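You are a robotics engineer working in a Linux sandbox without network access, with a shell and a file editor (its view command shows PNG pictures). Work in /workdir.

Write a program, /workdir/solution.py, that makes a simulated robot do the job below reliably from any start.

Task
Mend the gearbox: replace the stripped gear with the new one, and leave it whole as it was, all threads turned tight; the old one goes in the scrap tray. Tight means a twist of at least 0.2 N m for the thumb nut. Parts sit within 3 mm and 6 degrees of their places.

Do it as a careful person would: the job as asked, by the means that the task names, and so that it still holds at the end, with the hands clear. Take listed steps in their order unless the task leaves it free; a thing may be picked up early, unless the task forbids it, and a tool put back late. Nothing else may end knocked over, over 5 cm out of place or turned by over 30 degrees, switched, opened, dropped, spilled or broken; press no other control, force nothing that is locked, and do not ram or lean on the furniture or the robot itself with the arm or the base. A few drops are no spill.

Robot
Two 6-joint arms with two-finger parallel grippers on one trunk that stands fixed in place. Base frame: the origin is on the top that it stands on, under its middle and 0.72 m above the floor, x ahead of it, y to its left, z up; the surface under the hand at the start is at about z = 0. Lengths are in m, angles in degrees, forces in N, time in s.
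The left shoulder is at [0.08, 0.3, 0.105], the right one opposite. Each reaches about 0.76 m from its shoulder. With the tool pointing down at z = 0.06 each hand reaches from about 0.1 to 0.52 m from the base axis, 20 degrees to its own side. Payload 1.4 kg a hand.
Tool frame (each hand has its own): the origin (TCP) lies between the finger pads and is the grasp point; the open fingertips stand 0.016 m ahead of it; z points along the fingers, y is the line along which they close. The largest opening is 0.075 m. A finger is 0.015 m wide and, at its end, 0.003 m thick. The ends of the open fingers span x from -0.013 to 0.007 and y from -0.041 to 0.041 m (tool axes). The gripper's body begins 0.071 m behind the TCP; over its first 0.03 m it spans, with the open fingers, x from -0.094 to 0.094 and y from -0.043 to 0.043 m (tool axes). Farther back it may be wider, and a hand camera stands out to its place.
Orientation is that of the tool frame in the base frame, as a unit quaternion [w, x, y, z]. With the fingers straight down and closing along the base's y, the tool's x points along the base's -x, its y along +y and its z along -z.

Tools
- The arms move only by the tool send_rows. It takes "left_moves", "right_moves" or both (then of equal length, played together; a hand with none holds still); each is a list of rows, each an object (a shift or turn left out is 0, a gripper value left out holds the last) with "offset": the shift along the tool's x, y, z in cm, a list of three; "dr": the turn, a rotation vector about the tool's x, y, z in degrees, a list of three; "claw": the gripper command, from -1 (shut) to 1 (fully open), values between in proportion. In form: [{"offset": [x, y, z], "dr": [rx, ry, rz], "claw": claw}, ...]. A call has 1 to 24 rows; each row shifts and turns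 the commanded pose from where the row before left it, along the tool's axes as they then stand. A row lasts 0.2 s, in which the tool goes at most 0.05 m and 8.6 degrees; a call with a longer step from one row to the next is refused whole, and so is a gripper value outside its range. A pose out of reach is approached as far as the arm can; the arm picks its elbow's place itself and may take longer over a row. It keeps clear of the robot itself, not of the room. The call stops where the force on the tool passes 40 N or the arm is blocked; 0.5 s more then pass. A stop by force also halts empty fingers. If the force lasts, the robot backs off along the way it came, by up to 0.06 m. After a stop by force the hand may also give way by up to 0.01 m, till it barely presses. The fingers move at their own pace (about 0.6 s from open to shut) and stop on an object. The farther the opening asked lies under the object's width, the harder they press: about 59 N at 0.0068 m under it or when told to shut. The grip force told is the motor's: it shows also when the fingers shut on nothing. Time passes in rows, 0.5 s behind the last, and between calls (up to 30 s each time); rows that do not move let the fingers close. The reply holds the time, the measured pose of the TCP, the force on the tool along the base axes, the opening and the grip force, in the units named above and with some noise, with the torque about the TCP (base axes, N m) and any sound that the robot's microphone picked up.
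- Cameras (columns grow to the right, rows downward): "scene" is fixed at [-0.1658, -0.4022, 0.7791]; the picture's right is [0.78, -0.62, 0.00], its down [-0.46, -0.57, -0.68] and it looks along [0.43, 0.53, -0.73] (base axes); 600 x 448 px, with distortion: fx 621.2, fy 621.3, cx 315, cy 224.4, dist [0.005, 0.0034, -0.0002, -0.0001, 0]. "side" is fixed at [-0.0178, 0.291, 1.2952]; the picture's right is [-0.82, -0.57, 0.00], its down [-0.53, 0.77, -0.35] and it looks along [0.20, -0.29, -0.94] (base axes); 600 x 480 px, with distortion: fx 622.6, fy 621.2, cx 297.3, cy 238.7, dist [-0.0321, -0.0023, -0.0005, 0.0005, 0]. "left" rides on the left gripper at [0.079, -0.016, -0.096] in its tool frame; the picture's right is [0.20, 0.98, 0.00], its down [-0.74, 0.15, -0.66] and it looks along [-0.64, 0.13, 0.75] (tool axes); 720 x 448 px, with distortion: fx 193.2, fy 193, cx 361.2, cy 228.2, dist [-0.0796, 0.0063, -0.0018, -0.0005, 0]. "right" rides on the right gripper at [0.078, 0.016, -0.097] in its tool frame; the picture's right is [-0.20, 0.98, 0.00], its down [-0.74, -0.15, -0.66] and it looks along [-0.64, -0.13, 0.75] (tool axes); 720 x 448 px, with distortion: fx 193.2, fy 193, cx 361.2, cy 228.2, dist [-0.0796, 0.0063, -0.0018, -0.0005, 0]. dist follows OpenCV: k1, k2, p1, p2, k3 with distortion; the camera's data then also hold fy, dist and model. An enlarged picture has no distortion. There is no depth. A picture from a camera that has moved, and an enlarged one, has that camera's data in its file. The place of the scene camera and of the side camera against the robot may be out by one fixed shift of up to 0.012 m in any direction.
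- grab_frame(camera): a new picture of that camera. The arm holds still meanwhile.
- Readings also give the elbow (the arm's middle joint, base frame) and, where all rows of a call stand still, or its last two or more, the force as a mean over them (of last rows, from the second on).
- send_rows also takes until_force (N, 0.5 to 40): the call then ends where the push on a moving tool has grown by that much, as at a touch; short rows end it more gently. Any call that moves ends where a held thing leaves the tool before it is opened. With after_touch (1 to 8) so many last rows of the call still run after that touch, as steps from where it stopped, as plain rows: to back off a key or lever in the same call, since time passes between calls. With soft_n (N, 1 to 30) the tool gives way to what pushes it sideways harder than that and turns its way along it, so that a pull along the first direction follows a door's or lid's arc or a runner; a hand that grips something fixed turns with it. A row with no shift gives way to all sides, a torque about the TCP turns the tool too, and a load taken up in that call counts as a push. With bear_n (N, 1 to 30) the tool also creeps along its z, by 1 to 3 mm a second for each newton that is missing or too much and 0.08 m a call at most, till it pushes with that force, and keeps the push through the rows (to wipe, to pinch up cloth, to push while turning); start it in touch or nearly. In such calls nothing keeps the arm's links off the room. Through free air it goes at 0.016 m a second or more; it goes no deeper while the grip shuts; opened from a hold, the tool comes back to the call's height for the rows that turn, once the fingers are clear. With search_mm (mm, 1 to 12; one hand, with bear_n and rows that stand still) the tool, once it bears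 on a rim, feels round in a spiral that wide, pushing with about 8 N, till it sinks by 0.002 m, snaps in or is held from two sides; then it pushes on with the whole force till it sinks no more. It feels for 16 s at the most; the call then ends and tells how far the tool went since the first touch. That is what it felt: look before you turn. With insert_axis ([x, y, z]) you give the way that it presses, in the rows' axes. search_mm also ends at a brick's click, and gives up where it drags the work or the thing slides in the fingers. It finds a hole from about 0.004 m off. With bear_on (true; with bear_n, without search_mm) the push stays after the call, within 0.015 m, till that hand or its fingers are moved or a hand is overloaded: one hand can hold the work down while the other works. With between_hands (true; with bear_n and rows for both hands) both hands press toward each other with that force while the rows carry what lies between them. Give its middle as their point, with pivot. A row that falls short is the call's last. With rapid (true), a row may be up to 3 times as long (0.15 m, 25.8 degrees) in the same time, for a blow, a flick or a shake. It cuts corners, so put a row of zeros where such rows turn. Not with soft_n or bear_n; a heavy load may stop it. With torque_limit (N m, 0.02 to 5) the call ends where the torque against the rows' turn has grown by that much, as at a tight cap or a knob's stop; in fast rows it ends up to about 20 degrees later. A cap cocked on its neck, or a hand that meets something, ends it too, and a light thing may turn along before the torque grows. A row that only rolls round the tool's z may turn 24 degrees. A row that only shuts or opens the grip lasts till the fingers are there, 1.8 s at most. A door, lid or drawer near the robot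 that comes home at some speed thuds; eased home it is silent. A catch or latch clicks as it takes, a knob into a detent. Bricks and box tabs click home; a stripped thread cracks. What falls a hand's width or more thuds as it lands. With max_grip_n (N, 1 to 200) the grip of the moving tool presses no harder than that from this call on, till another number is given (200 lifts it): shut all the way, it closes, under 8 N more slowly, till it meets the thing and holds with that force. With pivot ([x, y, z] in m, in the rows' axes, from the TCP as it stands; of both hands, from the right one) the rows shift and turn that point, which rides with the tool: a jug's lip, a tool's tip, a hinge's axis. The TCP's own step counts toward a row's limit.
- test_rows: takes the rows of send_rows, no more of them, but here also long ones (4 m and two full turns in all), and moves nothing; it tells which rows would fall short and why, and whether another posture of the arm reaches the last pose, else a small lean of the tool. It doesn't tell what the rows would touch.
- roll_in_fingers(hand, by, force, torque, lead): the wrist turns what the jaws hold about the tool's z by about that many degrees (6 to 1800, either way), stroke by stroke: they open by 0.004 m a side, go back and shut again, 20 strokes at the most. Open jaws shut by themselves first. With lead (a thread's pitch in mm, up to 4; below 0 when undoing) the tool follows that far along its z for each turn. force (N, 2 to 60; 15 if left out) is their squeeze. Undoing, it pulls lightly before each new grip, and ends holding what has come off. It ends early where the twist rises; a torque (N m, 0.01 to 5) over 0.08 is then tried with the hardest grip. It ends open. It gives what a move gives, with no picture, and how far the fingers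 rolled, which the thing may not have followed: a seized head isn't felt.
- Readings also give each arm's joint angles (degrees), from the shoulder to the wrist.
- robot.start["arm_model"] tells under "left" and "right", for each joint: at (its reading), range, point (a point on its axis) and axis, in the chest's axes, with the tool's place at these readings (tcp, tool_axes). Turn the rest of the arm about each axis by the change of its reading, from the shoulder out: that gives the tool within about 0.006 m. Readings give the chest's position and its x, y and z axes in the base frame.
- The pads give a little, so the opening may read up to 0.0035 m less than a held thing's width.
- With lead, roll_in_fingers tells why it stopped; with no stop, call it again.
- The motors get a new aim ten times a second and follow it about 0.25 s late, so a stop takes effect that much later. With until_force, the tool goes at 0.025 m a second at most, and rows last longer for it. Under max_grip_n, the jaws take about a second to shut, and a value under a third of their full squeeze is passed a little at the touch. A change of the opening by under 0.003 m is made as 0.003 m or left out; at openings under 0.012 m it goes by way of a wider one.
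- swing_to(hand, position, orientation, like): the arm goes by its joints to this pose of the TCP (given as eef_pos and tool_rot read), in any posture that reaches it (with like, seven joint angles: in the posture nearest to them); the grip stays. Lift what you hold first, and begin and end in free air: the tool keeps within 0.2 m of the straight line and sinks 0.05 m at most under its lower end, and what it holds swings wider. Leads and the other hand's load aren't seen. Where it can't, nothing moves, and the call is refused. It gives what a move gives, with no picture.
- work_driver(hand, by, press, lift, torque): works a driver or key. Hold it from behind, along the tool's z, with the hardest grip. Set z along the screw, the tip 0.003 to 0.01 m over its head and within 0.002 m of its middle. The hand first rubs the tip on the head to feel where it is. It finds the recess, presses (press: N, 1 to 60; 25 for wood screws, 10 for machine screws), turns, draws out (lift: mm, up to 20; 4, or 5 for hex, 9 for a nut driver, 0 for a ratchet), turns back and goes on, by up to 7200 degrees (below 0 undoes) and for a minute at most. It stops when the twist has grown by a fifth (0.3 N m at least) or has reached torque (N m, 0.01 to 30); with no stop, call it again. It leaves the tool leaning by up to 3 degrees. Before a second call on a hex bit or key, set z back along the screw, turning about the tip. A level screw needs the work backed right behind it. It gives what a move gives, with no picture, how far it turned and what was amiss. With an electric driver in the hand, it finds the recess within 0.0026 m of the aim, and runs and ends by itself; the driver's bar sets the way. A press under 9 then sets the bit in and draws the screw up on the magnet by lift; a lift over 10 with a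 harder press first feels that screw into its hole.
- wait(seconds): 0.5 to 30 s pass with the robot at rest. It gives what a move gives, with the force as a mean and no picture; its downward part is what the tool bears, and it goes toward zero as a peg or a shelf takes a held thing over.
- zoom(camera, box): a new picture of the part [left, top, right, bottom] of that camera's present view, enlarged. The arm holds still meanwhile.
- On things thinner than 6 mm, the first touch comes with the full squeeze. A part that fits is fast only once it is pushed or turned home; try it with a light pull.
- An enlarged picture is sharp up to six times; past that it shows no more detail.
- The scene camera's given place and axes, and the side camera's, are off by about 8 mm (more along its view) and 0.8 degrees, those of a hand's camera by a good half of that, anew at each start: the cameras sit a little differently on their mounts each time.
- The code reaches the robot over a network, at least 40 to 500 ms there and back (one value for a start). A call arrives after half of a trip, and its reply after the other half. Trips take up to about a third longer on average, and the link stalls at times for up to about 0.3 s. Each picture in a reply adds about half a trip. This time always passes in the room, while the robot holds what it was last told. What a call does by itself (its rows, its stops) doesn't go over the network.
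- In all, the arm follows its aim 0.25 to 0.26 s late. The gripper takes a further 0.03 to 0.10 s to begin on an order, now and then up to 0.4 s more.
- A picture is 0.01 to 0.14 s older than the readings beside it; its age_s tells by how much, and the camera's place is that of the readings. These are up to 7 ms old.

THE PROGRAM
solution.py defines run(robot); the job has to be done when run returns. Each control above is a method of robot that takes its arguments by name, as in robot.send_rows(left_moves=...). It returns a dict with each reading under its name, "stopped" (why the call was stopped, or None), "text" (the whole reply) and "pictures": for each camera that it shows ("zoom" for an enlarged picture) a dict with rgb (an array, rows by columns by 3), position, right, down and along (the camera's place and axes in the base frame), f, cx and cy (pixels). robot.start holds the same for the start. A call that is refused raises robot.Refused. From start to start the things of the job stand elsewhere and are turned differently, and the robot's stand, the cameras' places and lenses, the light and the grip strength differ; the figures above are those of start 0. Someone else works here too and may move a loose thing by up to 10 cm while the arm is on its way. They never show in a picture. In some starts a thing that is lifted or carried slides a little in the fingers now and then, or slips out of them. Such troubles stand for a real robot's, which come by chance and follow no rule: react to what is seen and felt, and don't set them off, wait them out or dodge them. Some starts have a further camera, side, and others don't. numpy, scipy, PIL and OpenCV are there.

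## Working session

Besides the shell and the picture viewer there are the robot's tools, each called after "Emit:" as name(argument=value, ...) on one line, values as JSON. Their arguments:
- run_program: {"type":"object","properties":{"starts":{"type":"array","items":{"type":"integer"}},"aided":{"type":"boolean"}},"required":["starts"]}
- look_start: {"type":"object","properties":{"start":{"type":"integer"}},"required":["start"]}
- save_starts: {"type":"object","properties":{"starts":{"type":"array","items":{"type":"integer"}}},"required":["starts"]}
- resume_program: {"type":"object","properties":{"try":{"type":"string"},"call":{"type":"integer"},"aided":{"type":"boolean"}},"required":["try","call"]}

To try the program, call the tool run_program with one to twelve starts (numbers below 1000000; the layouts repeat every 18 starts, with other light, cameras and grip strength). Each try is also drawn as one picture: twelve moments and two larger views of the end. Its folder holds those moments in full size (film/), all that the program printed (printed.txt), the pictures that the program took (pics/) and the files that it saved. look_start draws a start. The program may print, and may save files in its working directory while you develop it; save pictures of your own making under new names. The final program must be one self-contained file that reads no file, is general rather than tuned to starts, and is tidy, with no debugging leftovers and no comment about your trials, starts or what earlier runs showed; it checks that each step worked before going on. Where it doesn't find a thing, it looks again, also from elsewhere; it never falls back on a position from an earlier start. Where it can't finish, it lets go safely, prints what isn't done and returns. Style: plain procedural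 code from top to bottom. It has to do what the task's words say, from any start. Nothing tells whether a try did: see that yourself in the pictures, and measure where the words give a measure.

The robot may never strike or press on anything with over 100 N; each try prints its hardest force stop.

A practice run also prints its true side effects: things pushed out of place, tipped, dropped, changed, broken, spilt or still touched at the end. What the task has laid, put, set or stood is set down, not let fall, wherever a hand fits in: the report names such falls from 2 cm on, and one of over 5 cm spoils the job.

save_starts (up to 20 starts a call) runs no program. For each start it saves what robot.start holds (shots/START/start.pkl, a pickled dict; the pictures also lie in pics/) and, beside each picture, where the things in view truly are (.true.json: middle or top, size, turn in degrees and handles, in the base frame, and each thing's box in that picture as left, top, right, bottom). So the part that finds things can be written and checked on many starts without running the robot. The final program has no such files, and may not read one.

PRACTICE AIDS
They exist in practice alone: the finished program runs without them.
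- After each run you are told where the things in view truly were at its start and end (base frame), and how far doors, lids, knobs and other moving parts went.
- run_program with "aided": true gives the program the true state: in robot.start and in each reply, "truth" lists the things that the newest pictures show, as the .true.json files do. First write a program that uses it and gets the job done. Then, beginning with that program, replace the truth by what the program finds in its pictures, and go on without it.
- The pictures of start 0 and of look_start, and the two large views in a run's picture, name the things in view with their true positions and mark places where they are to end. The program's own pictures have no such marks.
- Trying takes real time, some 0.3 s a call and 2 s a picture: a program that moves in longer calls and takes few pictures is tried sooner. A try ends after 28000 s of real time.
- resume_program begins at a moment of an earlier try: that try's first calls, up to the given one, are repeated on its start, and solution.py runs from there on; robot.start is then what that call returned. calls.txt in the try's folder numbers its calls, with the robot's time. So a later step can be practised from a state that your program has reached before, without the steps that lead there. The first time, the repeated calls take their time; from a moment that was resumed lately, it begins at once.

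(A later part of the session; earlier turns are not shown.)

```bash
cd /workdir && cat src/f_plan.py src/fa_find.py
```

```text
# ---------------------------------------------------------------- planning

FIXTURES = np.vstack([circle(r * MM, z, x) + [0, y, 0]
                      for x, y, r, top in ((0, 0, 30, .4), (.06, .3, 80, .12), (.06, -.3, 80, .12))
                      for z in np.arange(0, top + .01, .02)]
                     + [line([[55, -240, z], [55, 240, z]], 15.)['points'] for z in (0, 20, 40, 60)])
HOPELESS = 60


def known_things(world):
    """Points on each thing whose place is known."""
    things = {}
    if world['gearbox'] == 'found':
        things['gearbox'] = apply(box_pose(world), skin_of(BASE))
    for name, part in world['parts'].items():
        if part['where'] == 'table' or part['where'] == 'box' and world['gearbox'] == 'found':
            things[name] = apply(part_pose(world, name), skin_of(KINDS[name]['body']))
    for name, points in (('tray', TRAY), ('leaflet', LEAFLET)):
        if world[name] is not None:
            things[name] = apply(world[name], points)
    return things


def obstacles(world, skip=()):
    return np.vstack([FIXTURES] + [points for name, points in known_things(world).items() if name not in skip])


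def clearance(T, shape, points):
    """How far the shape's solids are at least from the points."""
    local = apply(inv(T), points[np.linalg.norm(points[:, :2] - T[:2, 3], axis=1) < .17])
    return min((local @ feature['planes'][:, :3].T + feature['planes'][:, 3]).max(1).min(initial=.1)
               for feature in shape if 'planes' in feature)


def hand_clearance(T, q, hand, points):
    """The same for the hand's solids and the wrist's motor, whose side depends on the last joint."""
    return min(clearance(T, hand, points), clearance(T @ shift(-.044, yaw=q[5]), WRIST, points))


def grasp_pose(name, yaw, pitch):
    """The tool's pose in the part's frame."""
    height = KINDS[name]['tip'] + .004 + .004 * abs(np.sin(pitch))
    return pointing_down(0, 0, height, yaw, pitch) @ shift(0 if name in NUTS else -.001, 0, -.012)


def is_barred(arm, poses):
    """Which poses are much like one that the arm could not take."""
    barred = np.zeros(len(poses), bool)
    for T in arm['barred']:
        error = pose_errors(poses, T[None])
        barred |= (np.linalg.norm(error[:, :2], axis=1) < .02) & (np.linalg.norm(error[:, 3:], axis=1) < 15 * DEG)
    return barred


def tall_things(points):
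    """The points of the leaflet's upper part, which the hand gives a wider berth."""
    return points[(points[:, 2] > .135) & (points[:, 0] > .1)]


def pose_costs(arm, poses, opening, lift, points, floor=0.):
    """The cost of having the tool at each of these poses, and up to lift above them."""
    cost = 1e3 * (is_barred(arm, poses) | (lowest_of_hand(poses, opening) < floor))
    for height in (lift, 0):
        q, error = inverse(arm, raised(poses, height), margin=DEG)
        q = q - arm['offset']
        spare = np.minimum(q - arm['range'][:, 0], arm['range'][:, 1] - q).min(1) / DEG
        cost += np.maximum(0, 6 - spare) ** 2 / 8 + 3 * np.linalg.norm(error[:, 3:], axis=1) / DEG
        cost += 1e3 * (np.linalg.norm(error[:, :3], axis=1) > .001) + np.maximum(0, 35 - q[:, 2] / DEG) / 4
    hand, tall = whole_hand(opening), tall_things(points)
    for i in np.flatnonzero(cost < HOPELESS):
        gap = hand_clearance(poses[i], q[i], hand, points) / MM
        cost[i] += max(0, 8 - gap) ** 2 / 12 + 1e3 * (gap < 0)
        cost[i] += max(0, 35 - hand_clearance(poses[i], q[i], hand, tall) / MM) ** 2 / 70
    return cost + 5 * np.linalg.norm(poses[:, :2, 3] - arm['point'][0, :2], axis=1)


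def on_pin(world, name, T):
    """Whether the pose is on the way down to the part's own seat."""
    place = (inv(seat_pose(world, name)) @ T)[:3, 3]
    return np.linalg.norm(place[:2]) < .004 and place[2] > -.004


def end_costs(world, arm, name, T, grasps):
    """The cost of each grasp where the part is taken or put, at T."""
    kind, poses = KINDS[name], T @ np.array(grasps)
    opening, points = kind['width'] + .016, obstacles(world, [name])
    if np.linalg.norm(T[:2, 3] - arm['point'][0, :2]) > .64:
        return np.full(len(poses), 1e3)
    if not on_pin(world, name, T):
        return pose_costs(arm, poses, opening, .03, points, heights_of(name, T)[0] - .001)
    if name in NUTS:
        return np.full(len(poses), 20 / (np.ptp(stroke_of(world, arm, name)) + .01))
    across = 1.5 * (poses[:, :2, 0] @ box_pose(world)[:2, 0]) ** 2
    return pose_costs(arm, poses, opening, kind['entry'] - kind['seat'][2, 3] + .012, points) + across


def over_nut(world, name, yaw, rise=None):
    foot = raised(box_pose(world) @ KINDS[name]['seat'], world['parts'][name]['rise'] if rise is None else rise)
    return pointing_down(*foot[:3, 3], yaw) @ shift(-.001, 0, -KINDS[name]['tip'] - .016)


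def stroke_of(world, arm, name):
    """The widest span of tool turns over which the arm can work the nut."""
    away = (box_pose(world) @ KINDS[name]['seat'])[:2, 3] - arm['point'][0, :2]
    yaws = np.arctan2(away[1], away[0]) + np.arange(-130, 131, 4) * DEG
    poses = np.array([over_nut(world, name, yaw, 0.) for yaw in yaws])
    joints, error = inverse(arm, raised(poses, .007), margin=1.5 * DEG)
    hand, points = whole_hand(.036), obstacles(world, [name])
    tall = tall_things(points)
    fine = (np.linalg.norm(error[:, :3], axis=1) < .0005) & (np.linalg.norm(error[:, 3:], axis=1) < DEG)
    fine &= ~is_barred(arm, poses)
    fine &= np.array([hand_clearance(T, q, hand, points) > .001 and hand_clearance(T, q, hand, tall) > .015
                      for T, q in zip(poses, joints)])
    ends = np.flatnonzero(np.diff(np.r_[0, fine, 0])).reshape(-1, 2)
    return max(((yaws[a], yaws[b - 1]) for a, b in ends), key=np.ptp, default=(0, 0))


def spin_costs(world, name, goal, spins):
    """The cost of putting the part at goal turned by these spins."""
    kind = KINDS[name]
    if name == 'cover':
        return np.where(np.abs(wrap(spins)) < DEG, 0, 1e3)
    if kind['free'] or not on_pin(world, name, goal):
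        return .3 * np.abs(wrap(spins))
    return np.where(np.abs(wrap(spins, kind['period'])) < DEG, 6. * (np.abs(wrap(spins)) > DEG), 1e3)


def plan_move(world, name, start, goal, hands=HANDS, known=None):
    """The best way to carry a part from start to goal, as (cost, arm, grasp). known keeps the ends' costs."""
    yaws = np.arange(0, 360, 180 if name == 'cover' else 10) * DEG
    known = {} if known is None else known
    best = (np.inf, None, None)
    pitches = [0, 6, -6, 12, -12, 20, -20, 28, -28, 36, 44]
    if on_pin(world, name, start) or on_pin(world, name, goal):
        pitches = pitches[:1 if name in NUTS else -2]
    for along, pitch in itertools.product([0, .035, -.035] if name == 'cover' else [0], pitches):
        grasps = [shift(along) @ grasp_pose(name, yaw, pitch * DEG) for yaw in yaws]
        for hand in hands:
            cost = abs(pitch) / 3 + 200 * abs(along) + spin_costs(world, name, goal, yaws[None] - yaws[:, None])
            for T, shape in ((start, (-1, 1)), (goal, (1, -1))):
                key = hand, along, pitch, T.tobytes()
                if cost.min() < min(best[0] - 2, HOPELESS) and key not in known:
                    known[key] = end_costs(world, world['arms'][hand], name, T, grasps)
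                cost = cost + known.get(key, np.full(1, 1e3)).reshape(shape)
            if cost.min() < best[0]:
                best = (cost.min(), world['arms'][hand], grasps[cost.min(1).argmin()])
    return best


def plan_put(world, arm, goal):
    """The goal, turned as the arm best reaches it with the part as it is held."""
    name = arm['holds']
    spins = np.arange(0, 360, 10) * DEG
    grasps = [shift(yaw=spin) @ inv(world['parts'][name]['in hand']) for spin in spins]
    cost = end_costs(world, arm, name, goal, grasps) + spin_costs(world, name, goal, spins)
    return goal @ shift(yaw=spins[cost.argmin()])


def free_spots(world, name, hands):
    """Places on the table where the part could stand, within these arms' reach, the handiest first."""
    kind, start = KINDS[name], part_pose(world, name)
    cells = GRID[::3, ::3].reshape(-1, 2)
    reach = np.array([np.linalg.norm(cells - world['arms'][hand]['point'][0, :2], axis=1) for hand in hands])
    usable = ((reach > .16) & (reach < .46)).all(0) & (cells[:, 0] > .09)
    cells, reach = cells[usable], reach[:, usable].max(0)
    things = known_things(world)
    things['stand'] = FIXTURES
    if world['kept for cover'] is not None and name != 'cover':
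        things['kept'] = apply(world['kept for cover'], skin_of(COVER))
    things.pop(name, None)
    wishes = {'leaflet': .1, 'motor': .075, 'gearbox': .05, 'new gear': .045}
    room = cv2.distanceTransform(world['free'].astype(np.uint8), cv2.DIST_L2, 5) * CELL
    trees = {other: cKDTree(points[:, :2]) for other, points in things.items()}
    spots = []
    for yaw in np.arange(0, 360, 15) * DEG if name == 'cover' else [0]:
        spine = np.outer(np.linspace(-.11, .11, 9) if name == 'cover' else [0], [np.cos(yaw), np.sin(yaw)])
        points, radius = cells[:, None] + spine, .028 if name == 'cover' else kind['radius']
        index = np.round((points - GRID[0, 0]) / CELL).astype(int).clip(0, np.array(room.shape) - 1)
        cost = 1e3 * (room[index[..., 0], index[..., 1]].min(1) < radius + .008)
        cost += 12 * np.linalg.norm(cells - start[:2, 3], axis=1) + 60 * np.maximum(0, reach - .36)
        cost += 60 * np.maximum(0, .2 - reach) + (name == 'cover') * abs(wrap(yaw - yaw_of(start)))
        for other, tree in trees.items():
            gap = tree.query(points)[0].min(1) - radius
            wish = max(wishes.get(other, .035), .085 * (name == 'motor'))
            cost += 1e3 * (gap < .4 * wish) + 12 * np.maximum(0, 1 - gap / wish) ** 2
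        spots += [(cost[i], shift(*cells[i], 0, yaw)) for i in np.flatnonzero(cost < 1e3)]
    chosen = []
    for cost, T in sorted(spots, key=lambda spot: spot[0]):
        if all(np.abs(T - other)[:2] @ [.03, .03, 0, 1] @ [1, 1] > .04 for _, other in chosen):
            chosen.append((cost, T))
            if len(chosen) == 8:
                break
    return chosen


def plan_parking(world, name, onward=None, hands=HANDS):
    """The best way to stand a part on the table, as (cost, arm, grasp, spot); onward is where it goes next."""
    start, known, best = part_pose(world, name), {}, (np.inf, None, None, None)
    for reaching in [[hand] for hand in hands] if onward is None else [HANDS]:
        for cost, spot in free_spots(world, name, reaching):
            if cost < best[0]:
                move, arm, grasp = plan_move(world, name, start, spot, hands if onward is not None else reaching, known)
                cost += move if onward is None else move + plan_move(world, name, spot, onward, HANDS, known)[0]
                best = min(best, (cost, arm, grasp, spot), key=lambda plan: plan[0])
    return best


def way_clearance(world, arm, ends, opening, points):
    """How near the hand, or what it holds, comes to anything between two poses."""
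    q = inverse(arm, ends, margin=DEG / 2)[0]
    count = 2 + int(max(np.linalg.norm(ends[1][:3, 3] - ends[0][:3, 3]) / .015, np.ptp(q, axis=0).max() / (8 * DEG)))
    joints = on_the_way(arm, *q, *ends, np.linspace(0, 1, count)[:, None])
    poses, hand, name = forward(arm, joints)[0], whole_hand(opening), arm['holds']
    gaps = [hand_clearance(T, q, hand, points) for T, q in zip(poses, joints)] + list(lowest_of_hand(poses, opening))
    for T in poses @ world['parts'][name]['in hand'] if name else []:
        gaps += [clearance(T, KINDS[name]['body'], points), heights_of(name, T)[0]]
    return min(gaps)


def travel(world, arm, goal, opening=None, lowest=0., halt=False):
    """Up, across and down to the goal, as low as the way is clear; with halt it ends over the goal."""
    arm['synced'] = False
    sync(world, arm)
    start, points = aim_of(arm), obstacles(world)
    tops = np.arange(max(start[2, 3] - .03 * (start[2, 3] > .16), goal[2, 3], lowest), .27, .008)
    best = (-np.inf, None)
    for top in tops if len(tops) else [start[2, 3]]:
        ends = [raised(T, max(0, top - T[2, 3])) for T in (start, goal)]
        gap = way_clearance(world, arm, ends, max(arm['opening'], opening or 0), points)
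        best = max(best, (gap - .05 * top, ends), key=lambda way: way[0])
        if gap > .017:
            break
    stops = best[1] + [goal] * (not halt)
    stops = [T for before, T in zip([start] + stops, stops) if np.abs(T - before).max() > .002] or [stops[-1]]
    say('travel', best[0] * 1000, best[1][1][:3, 3] * 1000)
    go(world, arm, *stops, claw=None if opening is None else claw_for(opening))


def rest_pose(arm):
    return pointing_down(.2, .4 * arm['side'], .18, .5 * arm['side'])


def take_turn(world, arm):
    """Gets the other arm out of the way."""
    for other in world['arms'].values():
        if other is not arm and np.linalg.norm(aim_of(other)[:3, 3] - rest_pose(other)[:3, 3]) > .03:
            travel(world, other, rest_pose(other))


# ---------------------------------------------------------------- searching the table

def take_view(world, arm):
    pic = world['robot'].grab_frame(camera=arm['hand'])['pictures'][arm['hand']]
    hiding = [hand_body(arm)]
    if arm['holds']:
        hiding.append((KINDS[arm['holds']]['body'], inv(arm['mount']) @ world['parts'][arm['holds']]['in hand']))
    return {'pic': pic, 'arm': arm, 'q': arm['q'].copy(), 'hiding': hiding}


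def view_pose(view):
    return tool_at(view['arm'], view['q'] + view['arm']['offset']) @ view['arm']['mount']


def look_of(world, name):
    look = list(LOOKS[name])
    for other, part in world['parts'].items():
        if name == 'gearbox' and part['where'] == 'box':
            look += [(colour, .5, points + KINDS[other]['seat'][:3, 3]) for colour, _, points in LOOKS[other][:2]
                     if colour in ('yellow', 'blue') or other == 'spool' and colour == 'grey']
    return look


def are_alike(T, other):
    return np.linalg.norm(T[:2, 3] - other[:2, 3]) < .035 and abs(wrap(yaw_of(T) - yaw_of(other), np.pi)) < 10 * DEG


def search(world, views, name, least):
    """Where a thing may stand, judged by its colours in these views; the likeliest first."""
    things = known_things(world)
    in_gearbox = [other for other in things if other in KINDS and world['parts'][other]['where'] == 'box']
    skip = [name, 'tray'] + (in_gearbox if name == 'gearbox' else [])
    others = [solid(np.vstack([points, points * [1, 1, 0]]) / MM) for other, points in things.items()
              if other not in skip and other not in in_gearbox]
    others += [solid(things[other] / MM) for other in in_gearbox if other not in skip]
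    found = []
    for view in views:
        camera = view_pose(view)
        mask = open_view(view['pic'], view['hiding'] + [(others, inv(camera))])
        scores, yaws = match_look(view['pic'], camera, mask, look_of(world, name), DEG * np.array(YAWS.get(name, [0])))
        for _ in range(3):
            cell = np.unravel_index(scores.argmax(), scores.shape)
            say('  search', name, 'p%d' % view['pic'].get('n', 0), '%.2f' % scores[cell], GRID[cell] * 1000, round(yaws[cell] / DEG)) if scores[cell] > least and _ == 0 or len(views) == 1 and _ == 0 else 0
            if scores[cell] > least:
                distance = np.linalg.norm(GRID[cell] - camera[:2, 3])
                found.append((scores[cell] - .2 * distance, shift(*GRID[cell], 0, yaws[cell])))
            scores[np.linalg.norm(GRID - GRID[cell], axis=2) < .04] = 0
    ranks = [score + .06 * sum(are_alike(T, other) for _, other in found) for score, T in found]
    return [found[i][1] for i in np.argsort(ranks)[::-1]]


def viewing_pose(arm, point, swivel=0., height=.19):
    """A pose high over the table from which the hand camera sees the point beside the fingers."""
    away = point[:2] - arm['point'][0, :2]
    distance = np.linalg.norm(away)
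    reach = np.clip(distance + .02, .17, .27)
    pitch = np.clip(np.arctan2(distance - reach + .08, .29) - 13 * DEG, 0, 35 * DEG)
    place = arm['point'][0, :2] + away * reach / distance
    return pointing_down(*place, height, np.arctan2(away[1], away[0]) + swivel, pitch)


def survey_poses(arm):
    side = arm['side']
    return [pointing_down(.24, .38 * side, .2, .35 * side, .05), pointing_down(.22, .15 * side, .2, -.2 * side),
            pointing_down(.24, .27 * side, .2, -side)]


def nearest_arms(world, point):
    return sorted(world['arms'].values(), key=lambda arm: np.linalg.norm(point[:2] - arm['point'][0, :2]))


def look_around(world, point):
    """Takes each arm in turn to ever new places that show the point, and then the whole table."""
    arms = [arm for arm in world['arms'].values() if arm['holds']] or nearest_arms(world, point)
    tour = [(arm, viewing_pose(arm, point, swivel * DEG)) for arm in arms for swivel in (0, 50, -50)]
    for arm, T in tour + [(arm, T) for arm in arms for T in survey_poses(arm)]:
        take_turn(world, arm)
        travel(world, arm, T, None if arm['holds'] else .03, .18)
        yield arm


def spot_box(world, arm, view):
    """Tells whether the gearbox is made out in a view that the arm has just taken."""
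    camera = view_pose(view)
    fits = [find_shape(view['pic'], box_shape(world), [inv(camera) @ T], view['hiding'], [.05] * 3 + [.1] * 3, .09)
            for T in [box_pose(world)] + search(world, [view], 'gearbox', .47)[:2]]
    for fit in sorted(fits, key=lambda fit: -fit['score'])[:2]:
        if look_at_box(world, arm, guess=camera @ fit['T']):
            world['gearbox'] = 'found'
            return True
    return False


def find_box(world):
    box_may_have_moved(world, .03)
    for arm in look_around(world, box_pose(world)[:3, 3]):
        if spot_box(world, arm, take_view(world, arm)):
            return
    raise Unfinished('the gearbox is not to be found')


def find_tray(world):
    for arm in look_around(world, box_pose(world)[:3, 3] if world['tray'] is None else world['tray'][:3, 3]):
        for world['tray'] in search(world, [take_view(world, arm)], 'tray', .7):
            return
    raise Unfinished('the scrap tray is not to be found')


def tour_of_table(world):
    views = []
    for arm in world['arms'].values():
        take_turn(world, arm)
        for T in survey_poses(arm):
            travel(world, arm, T, lowest=.18)
            views.append(take_view(world, arm))
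    return views


def map_table(world, views):
    """Notes the leaflet, the tray and the free part of the table."""
    for name, least in (('leaflet', .6), ('tray', .7)):
        world[name] = next(iter(search(world, views, name, least)), world[name])
    if world['tray'] is None:
        find_tray(world)
    table = [on_grid(view['pic'], view_pose(view), open_view(view['pic'], view['hiding']), 'table', 0) for view in views]
    free = cv2.medianBlur((np.max(table, axis=0) > .6).astype(np.uint8), 5)
    world['free'] |= (free > 0) & (np.abs(GRID[..., 1]) < .52) & (GRID[..., 0] > .05)


def survey(world):
    """Locates the cameras, the gearbox, the new gear and what else is on the table."""
    for arm in world['arms'].values():
        start = aim_of(arm)
        go(world, arm, pointing_down(start[0, 3] - .01, start[1, 3], .175, 0, .2), survey_poses(arm)[0])
        locate_camera(world, arm)
    views = tour_of_table(world)
    for T in search(world, views, 'gearbox', .47)[:1]:
        world['state'][24:] = *T[:2, 3], yaw_of(T)
    for arm in nearest_arms(world, box_pose(world)[:3, 3]):
        take_turn(world, arm)
        for swivel in (0, 35 * DEG, -35 * DEG):
            go(world, arm, viewing_pose(arm, box_pose(world)[:3, 3], swivel))
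            views.append(take_view(world, arm))
            if not (swivel and world['gearbox'] == 'found' and look_at_box(world, arm)):
                spot_box(world, arm, views[-1])
    if world['gearbox'] == 'lost':
        find_box(world)
    map_table(world, views)
    for T in search(world, views, 'new gear', .7)[:1]:
        world['parts']['new gear'].update(where='table', T=T)
```

```bash
cd /workdir && cat src/fb_lost.py src/g_work.py src/ga_stand.py
```

```text
# ---------------------------------------------------------------- finding a part that has fallen or been moved

def size_of(name):
    return max(KINDS[name]['height'], KINDS[name]['girth'])


def likely_places(world, view, name, near):
    """Where the view shows something of the part's colour and size; the clearest and nearest first."""
    if name == 'cover':
        return search(world, [view], name, .5)
    pic, camera, things = view['pic'], view_pose(view), known_things(world)
    alike = [other for other in things
             if other == 'leaflet' or other in KINDS and other != 'cover' and ('gear' in other) == ('gear' in name)]
    size, scores = KINDS[name]['girth'] / CELL, 0
    for masked in (things, alike):
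        mask = open_view(pic, view['hiding'] + [([solid(things[other] / MM) for other in masked], inv(camera))])
        layer = sum(on_grid(pic, camera, mask, colour, .01, 0.) for colour in KINDS[name]['colours']).clip(0, 1)
        patches = cv2.GaussianBlur(layer, (0, 0), .25 * size) - 1.5 * cv2.GaussianBlur(layer, (0, 0), .9 * size)
        scores = np.maximum(scores, patches)
    ranks, places = scores - .5 * np.linalg.norm(GRID - near[:2], axis=2) - 9 * (scores < .08), []
    while len(places) < 3 and ranks.max() > -1:
        cell = np.unravel_index(ranks.argmax(), ranks.shape)
        say('  spot', name, 'p%d' % pic.get('n', 0), '%.2f' % scores[cell], GRID[cell] * 1000)
        places.append(shift(*GRID[cell], .01))
        ranks[np.linalg.norm(GRID - GRID[cell], axis=2) < .03] = -9
    return places


def colour_share(view, name, T, others):
    """How much of what would show of the part at T has its colour."""
    pic, body = view['pic'], [(KINDS[name]['body'], inv(view_pose(view)) @ T)]
    steps = np.linspace(-1, 1, 21) * max(size_of(name), KINDS[name]['radius'])
    points = waist_of(name, body[0][1]) + [[x, y, 0] for x in steps for y in steps]
    pixels = project(pic, points)
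    shown = in_picture(pic, points, pixels) & hidden(9 * points, body) & ~hidden(points, others)
    tint = sum(sample(colours(pic)[colour], pixels[None])[0] for colour in KINDS[name]['colours'])
    return tint.clip(0, 1)[shown].sum() / (shown.sum() + 1)


def attitudes(name, yaw):
    """The ways in which a part may have come to rest."""
    if name == 'cover':
        return [turn([0, 0, yaw + flip]) @ turn(np.array(lean) * DEG) for flip in (0, np.pi)
                for lean in ((0, 0, 0), (0, 8, 0), (0, -8, 0), (0, 18, 0), (0, -18, 0), (20, 0, 0), (-20, 0, 0))]
    tilts = {'motor': (0, 62, 93, 120), 'collar': (0, 30, 60, 90), 'spacer': (0, 30, 60, 90)}
    return [turn([0, 0, bearing]) @ turn([0, tilt * DEG, 0])
            for tilt in tilts.get(name, (0, 28, 58, 90, 122, 152, 180))
            for bearing in np.linspace(0, 2 * np.pi, 2 + round((24 if name == 'motor' else 12) * np.sin(tilt * DEG)))[1:]]


def levelled(name, T):
    """The nearest pose in which the part stands or lies flat."""
    about = np.cross([0, 0, 1], T[:3, 2])
    R = turn(-about / (np.linalg.norm(about) + 1e-12) * wrap(tilt_of(T), np.pi / 2))
    return shift(*waist_of(name, T)) @ pose(R, [0, 0, 0]) @ shift(*-waist_of(name, T)) @ T


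def turned_over(name, T):
    return T @ shift(z=KINDS[name]['height']) @ twist([0, 0, 0, np.pi, 0, 0])


def fit_any_way(pic, camera, name, place, others, supports):
    """Fits of the part however it lies on the line of sight to place, on one of these supports; the best first."""
    kind, shape, eye = KINDS[name], part_shape(name, True), camera[:3, 3]
    rough = []
    for support, R in itertools.product(supports, attitudes(name, yaw_of(place))):
        T = pose(R, -R @ kind['waist'])
        waist = eye + (place[:3, 3] - eye) * (support - heights_of(name, T)[0] - eye[2]) / (place[2, 3] - eye[2])
        T = inv(camera) @ shift(*waist) @ T
        T = slide_to_match(pic, shape, T, others, (.006 + .2 * size_of(name)) * pic['f'] / max(.08, T[2, 3]))
        rough.append(fit_edges(pic, shape, T, others, T, [.006] * 3 + [.3] * 3, (12, 6)))
    fits = []
    for fit in sorted(rough, key=lambda fit: -fit['score'])[:5]:
        for T in [camera @ fit['T']] + [turned_over(name, camera @ fit['T'])] * (name != 'cover'):
            fits += [fit_part(pic, name, inv(camera) @ guess, others, [.006] * 3 + [leeway] * 2 + [.2], .004, True)
                     for guess, leeway in ((T, .2), (levelled(name, T), .03))]
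    for fit in fits:
        fit['pose'] = camera @ fit['T']
        flat = abs(wrap(tilt_of(fit['pose']), np.pi / 2)) < 4 * DEG
        fit['merit'] = (fit['score'] - .3) * fit['good'] / max(fit['share'], .01) * (1.1 if flat else 1)
    return sorted(fits, key=lambda fit: -fit['merit'])


def close_look(world, name, point, side):
    """The arm and the pose for seeing close up what lies at point, if possible from this side."""
    points, best = obstacles(world), (HOPELESS, None, None)
    things = [solid(thing / MM) for thing in known_things(world).values()]
    choices = np.array(list(itertools.product(np.arange(0, 360, 30) * DEG, np.array([0, 15, 30]) * DEG,
                                              np.arange(0, .13, .025))))
    poses = np.array([pointing_down(*point[:2], 0, yaw, pitch) @ shift(-.01, 0, -.03 - height - size_of(name))
                      for yaw, pitch, height in choices])
    for arm in world['arms'].values():
        cost = pose_costs(arm, raised(poses, -size_of(name)), .075, size_of(name), points, -1.)
        cost += 10 * choices[:, 1] + 100 * choices[:, 2] - 3 * np.cos(choices[:, 0] - side)
        for i in np.flatnonzero(cost < best[0]):
            back = inv(poses[i] @ arm['mount'])
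            cost[i] += 10 * hidden(apply(back, point[None]), [(things, back)])[0]
        best = min(best, (cost.min(), arm, poses[cost.argmin()]), key=lambda look: look[0])
    return best[1:]


def examine(world, name, point, side):
    """Looks close up for the part near this point; tells whether it is found."""
    arm, T = close_look(world, name, point, side)
    if arm is None:
        return False
    take_turn(world, arm)
    travel(world, arm, T, .075, size_of(name) + .04)
    view, others, things = take_view(world, arm), bodies_around(world, arm, [name]), obstacles(world, ['leaflet', 'tray'])
    for place in likely_places(world, view, name, point)[:2]:
        if np.linalg.norm(place[:2, 3] - point[:2]) > .07:
            continue
        reach = max(KINDS[name]['radius'], .6 * size_of(name)) + .012
        pic = zoom_on(world, arm, apply(inv(tool_pose(arm)), place[:3, 3] + reach * np.vstack([np.eye(3), -np.eye(3)])))
        by_box = (np.abs(apply(inv(box_pose(world)), place[:3, 3])[:2]) < [.17, .08]).all()
        fits = fit_any_way(pic, view_pose(view), name, place, others, (0, .018, .04, .062) if by_box else (0,))
        note_examined(world, name, view, pic, place, others, by_box, fits)
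        for fit in fits:
            T = fit['pose']
            if fit['share'] < .45 or fit['merit'] < max(20, .6 * fits[0]['merit']) or heights_of(name, T)[0] < -.012:
                continue
            if clearance(T, KINDS[name]['body'], things) > -.005 and colour_share(view, name, T, others) > .25:
                T = turned_over(name, T) if name in ('collar', 'spacer') and T[2, 2] < 0 else T
                world['parts'][name].update(where='table', T=upright(T) if tilt_of(T) < 5 * DEG else T)
                say('FOUND', name, T[:3, 3] * 1000, tilt_of(T) / DEG, fit['share'], fit['merit'])
                return True
    return False


def is_on_its_pin(world, arm, name):
    part, kind = world['parts'][name], KINDS[name]
    part['rise'] = 0.
    if not look_at_seat(world, arm, name, np.arange(0, kind['entry'] - kind['seat'][2, 3], .004)):
        return False
    T = raised(seat_pose(world, name), part['rise'])
    return colour_share(take_view(world, arm), name, T, bodies_around(world, arm, [name])) > .3


def find_part(world, name):
    """Looks for a part on its pin, if it was last near it, and then all over the table."""
    part = world['parts'][name]
    last, examined = part['T'][:3, 3], []
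    over_pin = np.linalg.norm(apply(inv(seat_pose(world, name)), last)[:2]) < .02
    if part['placed'] == 'table' and examine(world, name, waist_of(name, part['T']) * [1, 1, 0] + [0, 0, .01], 0):
        return
    for arm in look_around(world, last):
        if over_pin and is_on_its_pin(world, arm, name):
            part['where'] = 'box'
            return
        look_at_box(world, arm)
        for T in likely_places(world, take_view(world, arm), name, last)[:2]:
            times = sum(np.linalg.norm(T[:3, 3] - point) < .03 for point in examined)
            examined.append(T[:3, 3])
            if times < 3 and examine(world, name, T[:3, 3], 2.1 * times):
                return
    raise Unfinished('the %s is not to be found' % name)


# ---------------------------------------------------------------- taking a part and setting it down

PITCH = .001
THREAD = .006


def lose(world, name, trouble):
    world['parts'][name].update(T=part_pose(world, name), where='lost')
    raise Setback(trouble % name)


def sight(world, arm, name):
    if world['parts'][name]['where'] == 'box':
        check_box(world, arm)
    elif not look_at_part(world, arm, name):
        lose(world, name, 'the %s is not where it was')


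def over_box(world):
    """The tool height at which the fingers pass over all that is on the gearbox."""
    return skin_of(box_shape(world))[:, 2].max() + .03


def clear_of(name, T, tool):
    """How far the tool has to rise for its fingers to be well over the part at T."""
    return heights_of(name, T)[1] - lowest_of_hand(tool, KINDS[name]['width']) + .016


def reach_for(world, arm, name, grasp, width):
    """Brings the open fingers round the part."""
    planned = part_pose(world, name)

    def target(height):
        T = part_pose(world, name)
        return raised(T if name == 'cover' else shift(*waist_of(name, T) - waist_of(name, planned)) @ planned, height) @ grasp

    above = clear_of(name, planned, target(0))
    take_turn(world, arm)
    travel(world, arm, target(above), width + .018, over_box(world) * (world['parts'][name]['where'] == 'box'), halt=True)
    for height, tolerance in ((above, .003), (0, .0015)):
        if height == 0:
            go(world, arm, target(0), pace=.05)
        for _ in range(4):
            sight(world, arm, name)
            miss = np.linalg.norm(target(height)[:3, 3] - tool_pose(arm)[:3, 3])
            say('reach', name, height, untwist(inv(target(height)) @ tool_pose(arm)) * UNIT)
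            if miss > tolerance:
                go(world, arm, target(height), pace=.08 if height else .05)
            if miss < 2 * tolerance:
                break
        if miss > 2 * tolerance + .002:
            arm['barred'].append(target(0))
            raise Setback('the %s hand does not get to the %s' % (arm['hand'], name))


def grip(world, arm, name, width):
    """Shuts the fingers on the part where it is this wide."""
    set_jaws(world, arm, 0)
    if abs(arm['opening'] + .001 - width) > .0014 + .001 * is_tipped(part_pose(world, name)):
        say('grip', arm['opening'])
        set_jaws(world, arm, width + .016)
        lose(world, name, 'the fingers have not closed on the %s')


def now_held(world, arm, name):
    part = world['parts'][name]
    part.update({'in hand': inv(tool_pose(arm)) @ part_pose(world, name)}, where='hand', placed=None)
    arm['holds'] = name


def check_hand(world, arm):
    if not look_in_hand(world, arm):
        raise Setback('the %s is not seen in the fingers' % arm['holds'])


def swing_round(world, arm, name, start, end, climb=0., force=0., step=7 * DEG, **options):
    """Turns the tool about the nut's axis."""
    sync(world, arm)
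    shares = np.linspace(0, 1, 2 + int(abs(end - start) / step))
    goals = [raised(over_nut(world, name, start + (end - start) * share), climb * share) for share in shares]
    q = inverse(arm, goals, margin=DEG / 2)[0]
    return play(world, arm, commands_for(arm, q + giving(arm, q, force)), **options)


def tool_yaw(arm):
    away = tool_pose(arm)[:2, 3] - arm['point'][0, :2]
    bearing = np.arctan2(away[1], away[0])
    return bearing + wrap(yaw_of(tool_pose(arm) @ inv(pointing_down(0, 0, 0))) - bearing)


def reach_for_nut(world, arm, name, yaw):
    reach_for(world, arm, name, inv(part_pose(world, name)) @ over_nut(world, name, yaw), KINDS[name]['width'])


def regrip_nut(world, arm, name, yaw):
    """Opens, swings round to yaw and takes the nut anew."""
    set_jaws(world, arm, .038)
    swing_round(world, arm, name, tool_yaw(arm), yaw, step=21 * DEG, rapid=True)
    box_may_have_moved(world, .001)
    if not look_at_seat(world, arm, name):
        check_box(world, arm)
    say('regrip', untwist(inv(over_nut(world, name, yaw)) @ tool_pose(arm)) * UNIT)
    if np.linalg.norm(over_nut(world, name, yaw)[:3, 3] - tool_pose(arm)[:3, 3]) > .0015:
        go(world, arm, over_nut(world, name, yaw), pace=.05)
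    grip(world, arm, name, KINDS[name]['width'])


def unscrew(world, arm, name):
    """Turns the nut up its thread, and ends holding it free."""
    part = world['parts'][name]
    low, high = stroke_of(world, arm, name)
    say('stroke', low / DEG, high / DEG)
    reach_for_nut(world, arm, name, low)
    climb = PITCH * (high - low) / (2 * np.pi)
    for _ in range(int(2 * THREAD / climb)):
        regrip_nut(world, arm, name, low)
        swing_round(world, arm, name, low, high, climb)
        part['rise'] = min(THREAD, part['rise'] + climb)
        if part['rise'] > THREAD - .001:
            before = tool_pose(arm)
            now_held(world, arm, name)
            glide(world, arm, raised(aim_of(arm), .005), pace=.03)
            say('pull', (tool_pose(arm)[2, 3] - before[2, 3]) * 1000, arm['force'])
            if tool_pose(arm)[2, 3] - before[2, 3] > .003:
                return
            part['where'], arm['holds'] = 'box', None
            glide(world, arm, over_nut(world, name, high), pace=.03)
    raise Setback('the %s does not come off' % name)


def over_seat(world, arm, spin, height):
    """The tool pose that holds the part this high over its seat, turned by spin."""
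    name = arm['holds']
    return seat_pose(world, name) @ shift(z=height, yaw=spin) @ inv(world['parts'][name]['in hand'])


def off_seat(world, arm):
    """The held part's pose against its seat."""
    name = arm['holds']
    return inv(seat_pose(world, name)) @ tool_pose(arm) @ world['parts'][name]['in hand']


def draw_off(world, arm):
    """Draws the held part up and clear of the gearbox; where it catches, it is let down a little and shifted."""
    name = arm['holds']
    clear = KINDS[name]['entry'] - KINDS[name]['seat'][2, 3] + .006
    spin, aside, pull = yaw_of(off_seat(world, arm)), np.zeros(3), .011
    for _ in range(24):
        height = off_seat(world, arm)[2, 3]
        if height > clear - .002:
            return
        glide(world, arm, shift(*aside) @ over_seat(world, arm, spin, min(height + pull, clear + .004)), pace=.03)
        reached = off_seat(world, arm)[2, 3]
        say('draw', name, pull, untwist(shift(yaw=-spin) @ off_seat(world, arm)) * UNIT, arm['force'])
        if reached > height + .0025:
            pull = .011
        elif reached < .003 and name in SNAPPING:
            pull = min(pull + .004, .03)
        else:
            box_may_have_moved(world, .001)
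            look_at_box(world, arm, widen=name != 'cover')
            miss = seat_pose(world, name)[:3, :2] @ off_seat(world, arm)[:2, 3]
            aside = .5 * aside - .001 * miss / np.linalg.norm(miss)
            say('CAUGHT', name, miss * 1000)
            glide(world, arm, shift(*aside) @ over_seat(world, arm, spin, max(0, reached - .006)), pace=.03)
    raise Setback('the %s does not come off' % name)


def take(world, arm, name, grasp, width=None):
    """Grips the part and lifts it clear."""
    part, width = world['parts'][name], width or KINDS[name]['width']
    from_box = part['where'] == 'box'
    if from_box and name in NUTS:
        unscrew(world, arm, name)
    else:
        reach_for(world, arm, name, grasp, width)
        grip(world, arm, name, width)
        now_held(world, arm, name)
    if from_box:
        draw_off(world, arm)
        box_may_have_moved(world, .001)
    else:
        glide(world, arm, raised(tool_pose(arm), .022), pace=.04)
    check_hand(world, arm)
    if from_box and name == 'spool':
        part['spin'] += yaw_of(inv(seat_pose(world, name)) @ tool_pose(arm) @ part['in hand'])


def carry_to(world, arm, goal, height):
    travel(world, arm, raised(goal, height) @ inv(world['parts'][arm['holds']]['in hand']))


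def set_down(world, arm, goal):
    """Lowers the held part at goal until it rests, and lets go of it."""
    name = arm['holds']
    part = world['parts'][name]
    carry_to(world, arm, goal, .018)
    look_in_hand(world, arm)
    T = goal @ inv(part['in hand'])
    go(world, arm, raised(T, .008), pace=.05)
    for depth in (.003, .007, .011, .015):
        glide(world, arm, raised(T, -depth), pace=.025)
        say('down', depth, (tool_pose(arm)[2, 3] - T[2, 3]) * 1000, arm['force'])
        if tool_pose(arm)[2, 3] - (T[2, 3] - depth) > .0035:
            break
    if tool_pose(arm)[2, 3] > T[2, 3] + .008:
        part['blocked'] += 1
        world['free'] &= np.linalg.norm(GRID - goal[:2, 3], axis=2) > .04
        if part['blocked'] % 3:
            raise Setback('something is under the %s' % name)
    T = tool_pose(arm)
    rests = T @ part['in hand']
    part.update(where='table', placed='table', T=rests if is_tipped(goal) else upright(rests))
    arm['holds'] = None
    glide(world, arm, T, pace=.05)
    set_jaws(world, arm, arm['opening'] + .019)
    go(world, arm, raised(T, clear_of(name, rests, T) + .002), pace=.08)


def stand_on(world, arm, spot):
    name = arm['holds']
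    set_down(world, arm, plan_put(world, arm, spot))
    sight(world, arm, name)


def put_in_tray(world, arm):
    carry_to(world, arm, plan_put(world, arm, world['tray']), .05)
    seen = search(world, [take_view(world, arm)], 'tray', .55)
    if seen and np.linalg.norm(seen[0][:2, 3] - world['tray'][:2, 3]) < .025:
        world['tray'] = seen[0]
        return stand_on(world, arm, raised(world['tray'], .004))
    find_tray(world)
    raise Setback('the tray is not where it was')


# ---------------------------------------------------------------- standing a fallen part up
# It is taken with the hand leaning one way and put down with the hand leaning the other, which is a quarter turn.

PAD = np.array([.002, 0, .012])


def plan_pick_up(world, name):
    """The arm and the grasp, across the fallen part's axis, with the fingers pointing most toward its foot."""
    kind, T = KINDS[name], part_pose(world, name)
    spins = np.arctan2(T[2, 1], T[2, 0]) + np.arange(0, 360, 15) * DEG
    choices = np.array(list(itertools.product(spins, np.arange(-180, 180, 4) * DEG)))
    poses = T @ np.array([pointing_down(*kind['waist'], spin, pitch) @ shift(*-PAD) for spin, pitch in choices])
    opening, floor = min(.075, kind['girth'] + .018), heights_of(name, T)[0]
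    lifts = np.maximum(0, floor + .0015 - lowest_of_hand(poses, opening))
    poses[:, 2, 3] += lifts
    shut, own = hand_shape(kind['girth'] + .001), apply(T, skin_of(kind['body']))
    usable = (np.abs(poses[:, 2, 1]) < np.sin(8 * DEG)) & (lifts < .004) & (poses[:, 2, 2] < -.5)
    usable[usable] = [clearance(tool, shut, own) > 0 for tool in poses[usable]]
    poses, best = poses[usable], (3 * HOPELESS, None, None)
    effort = .5 * np.maximum(0, np.abs(choices[usable, 1]) / DEG - 45) + lifts[usable] / MM
    for arm in world['arms'].values() if usable.any() else ():
        cost = effort + pose_costs(arm, poses, opening, .03, obstacles(world, [name]), floor)
        best = min(best, (cost.min(), arm, inv(T) @ poses[cost.argmin()]), key=lambda plan: plan[0])
    say('PICK UP', name, best[0], best[2] is not None and tilt_of(inv(best[2])) / DEG)
    return best[1:]


def plan_put_up(world, arm):
    """The pose nearest to upright in which the arm can put the held part on a free place."""
    name = arm['holds']
    held, opening, leans = world['parts'][name]['in hand'], min(.075, arm['opening'] + .019), []
    for pitch in np.arange(-76, 77, 1.5) * DEG:
        T = pointing_down(0, 0, 0, 0, pitch) @ held
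        T = shift(*-waist_of(name, T)[:2], -heights_of(name, T)[0]) @ T
        lift, tilt = max(0, .0005 - lowest_of_hand(T @ inv(held), opening)), tilt_of(T) / DEG
        if lift < .003 and (name != 'motor' or tilt < 4 or abs(tilt - 93) < 2):
            leans.append((tilt / 2 + 15 * (tilt > 103) + lift / MM, pitch, raised(T, lift)))
    leans.sort(key=lambda lean: lean[0])
    yaws, points, best = np.arange(0, 360, 10) * DEG, obstacles(world), (3 * HOPELESS, None)
    for spot_cost, spot in free_spots(world, name, [arm['hand']])[:5]:
        for lean_cost, pitch, T in leans[:2] + leans[3:40:5]:
            if spot_cost + lean_cost < best[0]:
                goals = np.array([spot @ shift(yaw=yaw) @ T for yaw in yaws])
                cost = spot_cost + lean_cost + pose_costs(arm, goals @ inv(held), opening, .03, points)
                if tilt_of(T) > 60 * DEG:
                    again = np.array([pointing_down(*spot[:2, 3], .03, yaw - np.pi * (pitch > 0), .6) for yaw in yaws])
                    cost += np.minimum(20, pose_costs(arm, again, opening, .03, points))
                best = min(best, (cost.min(), goals[cost.argmin()]), key=lambda plan: plan[0])
    if best[1] is None:
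        raise Setback('there is no free place for the %s' % name)
    say('PUT UP', name, best[0], tilt_of(best[1]) / DEG, best[1][:3, 3] * 1000)
    return best[1]


def put_up(world, arm):
    """Puts the held part down as upright as it can be; how it then lies remains to be seen."""
    part = world['parts'][arm['holds']]
    set_down(world, arm, plan_put_up(world, arm))
    part['where'] = 'lost'


def stand_up(world, name):
    arm, grasp = plan_pick_up(world, name) if name != 'cover' else (None, None)
    if arm is None:
        raise NoWay('no hand can get at the fallen %s' % name)
    take(world, arm, name, grasp, KINDS[name]['girth'])
    put_up(world, arm)
```

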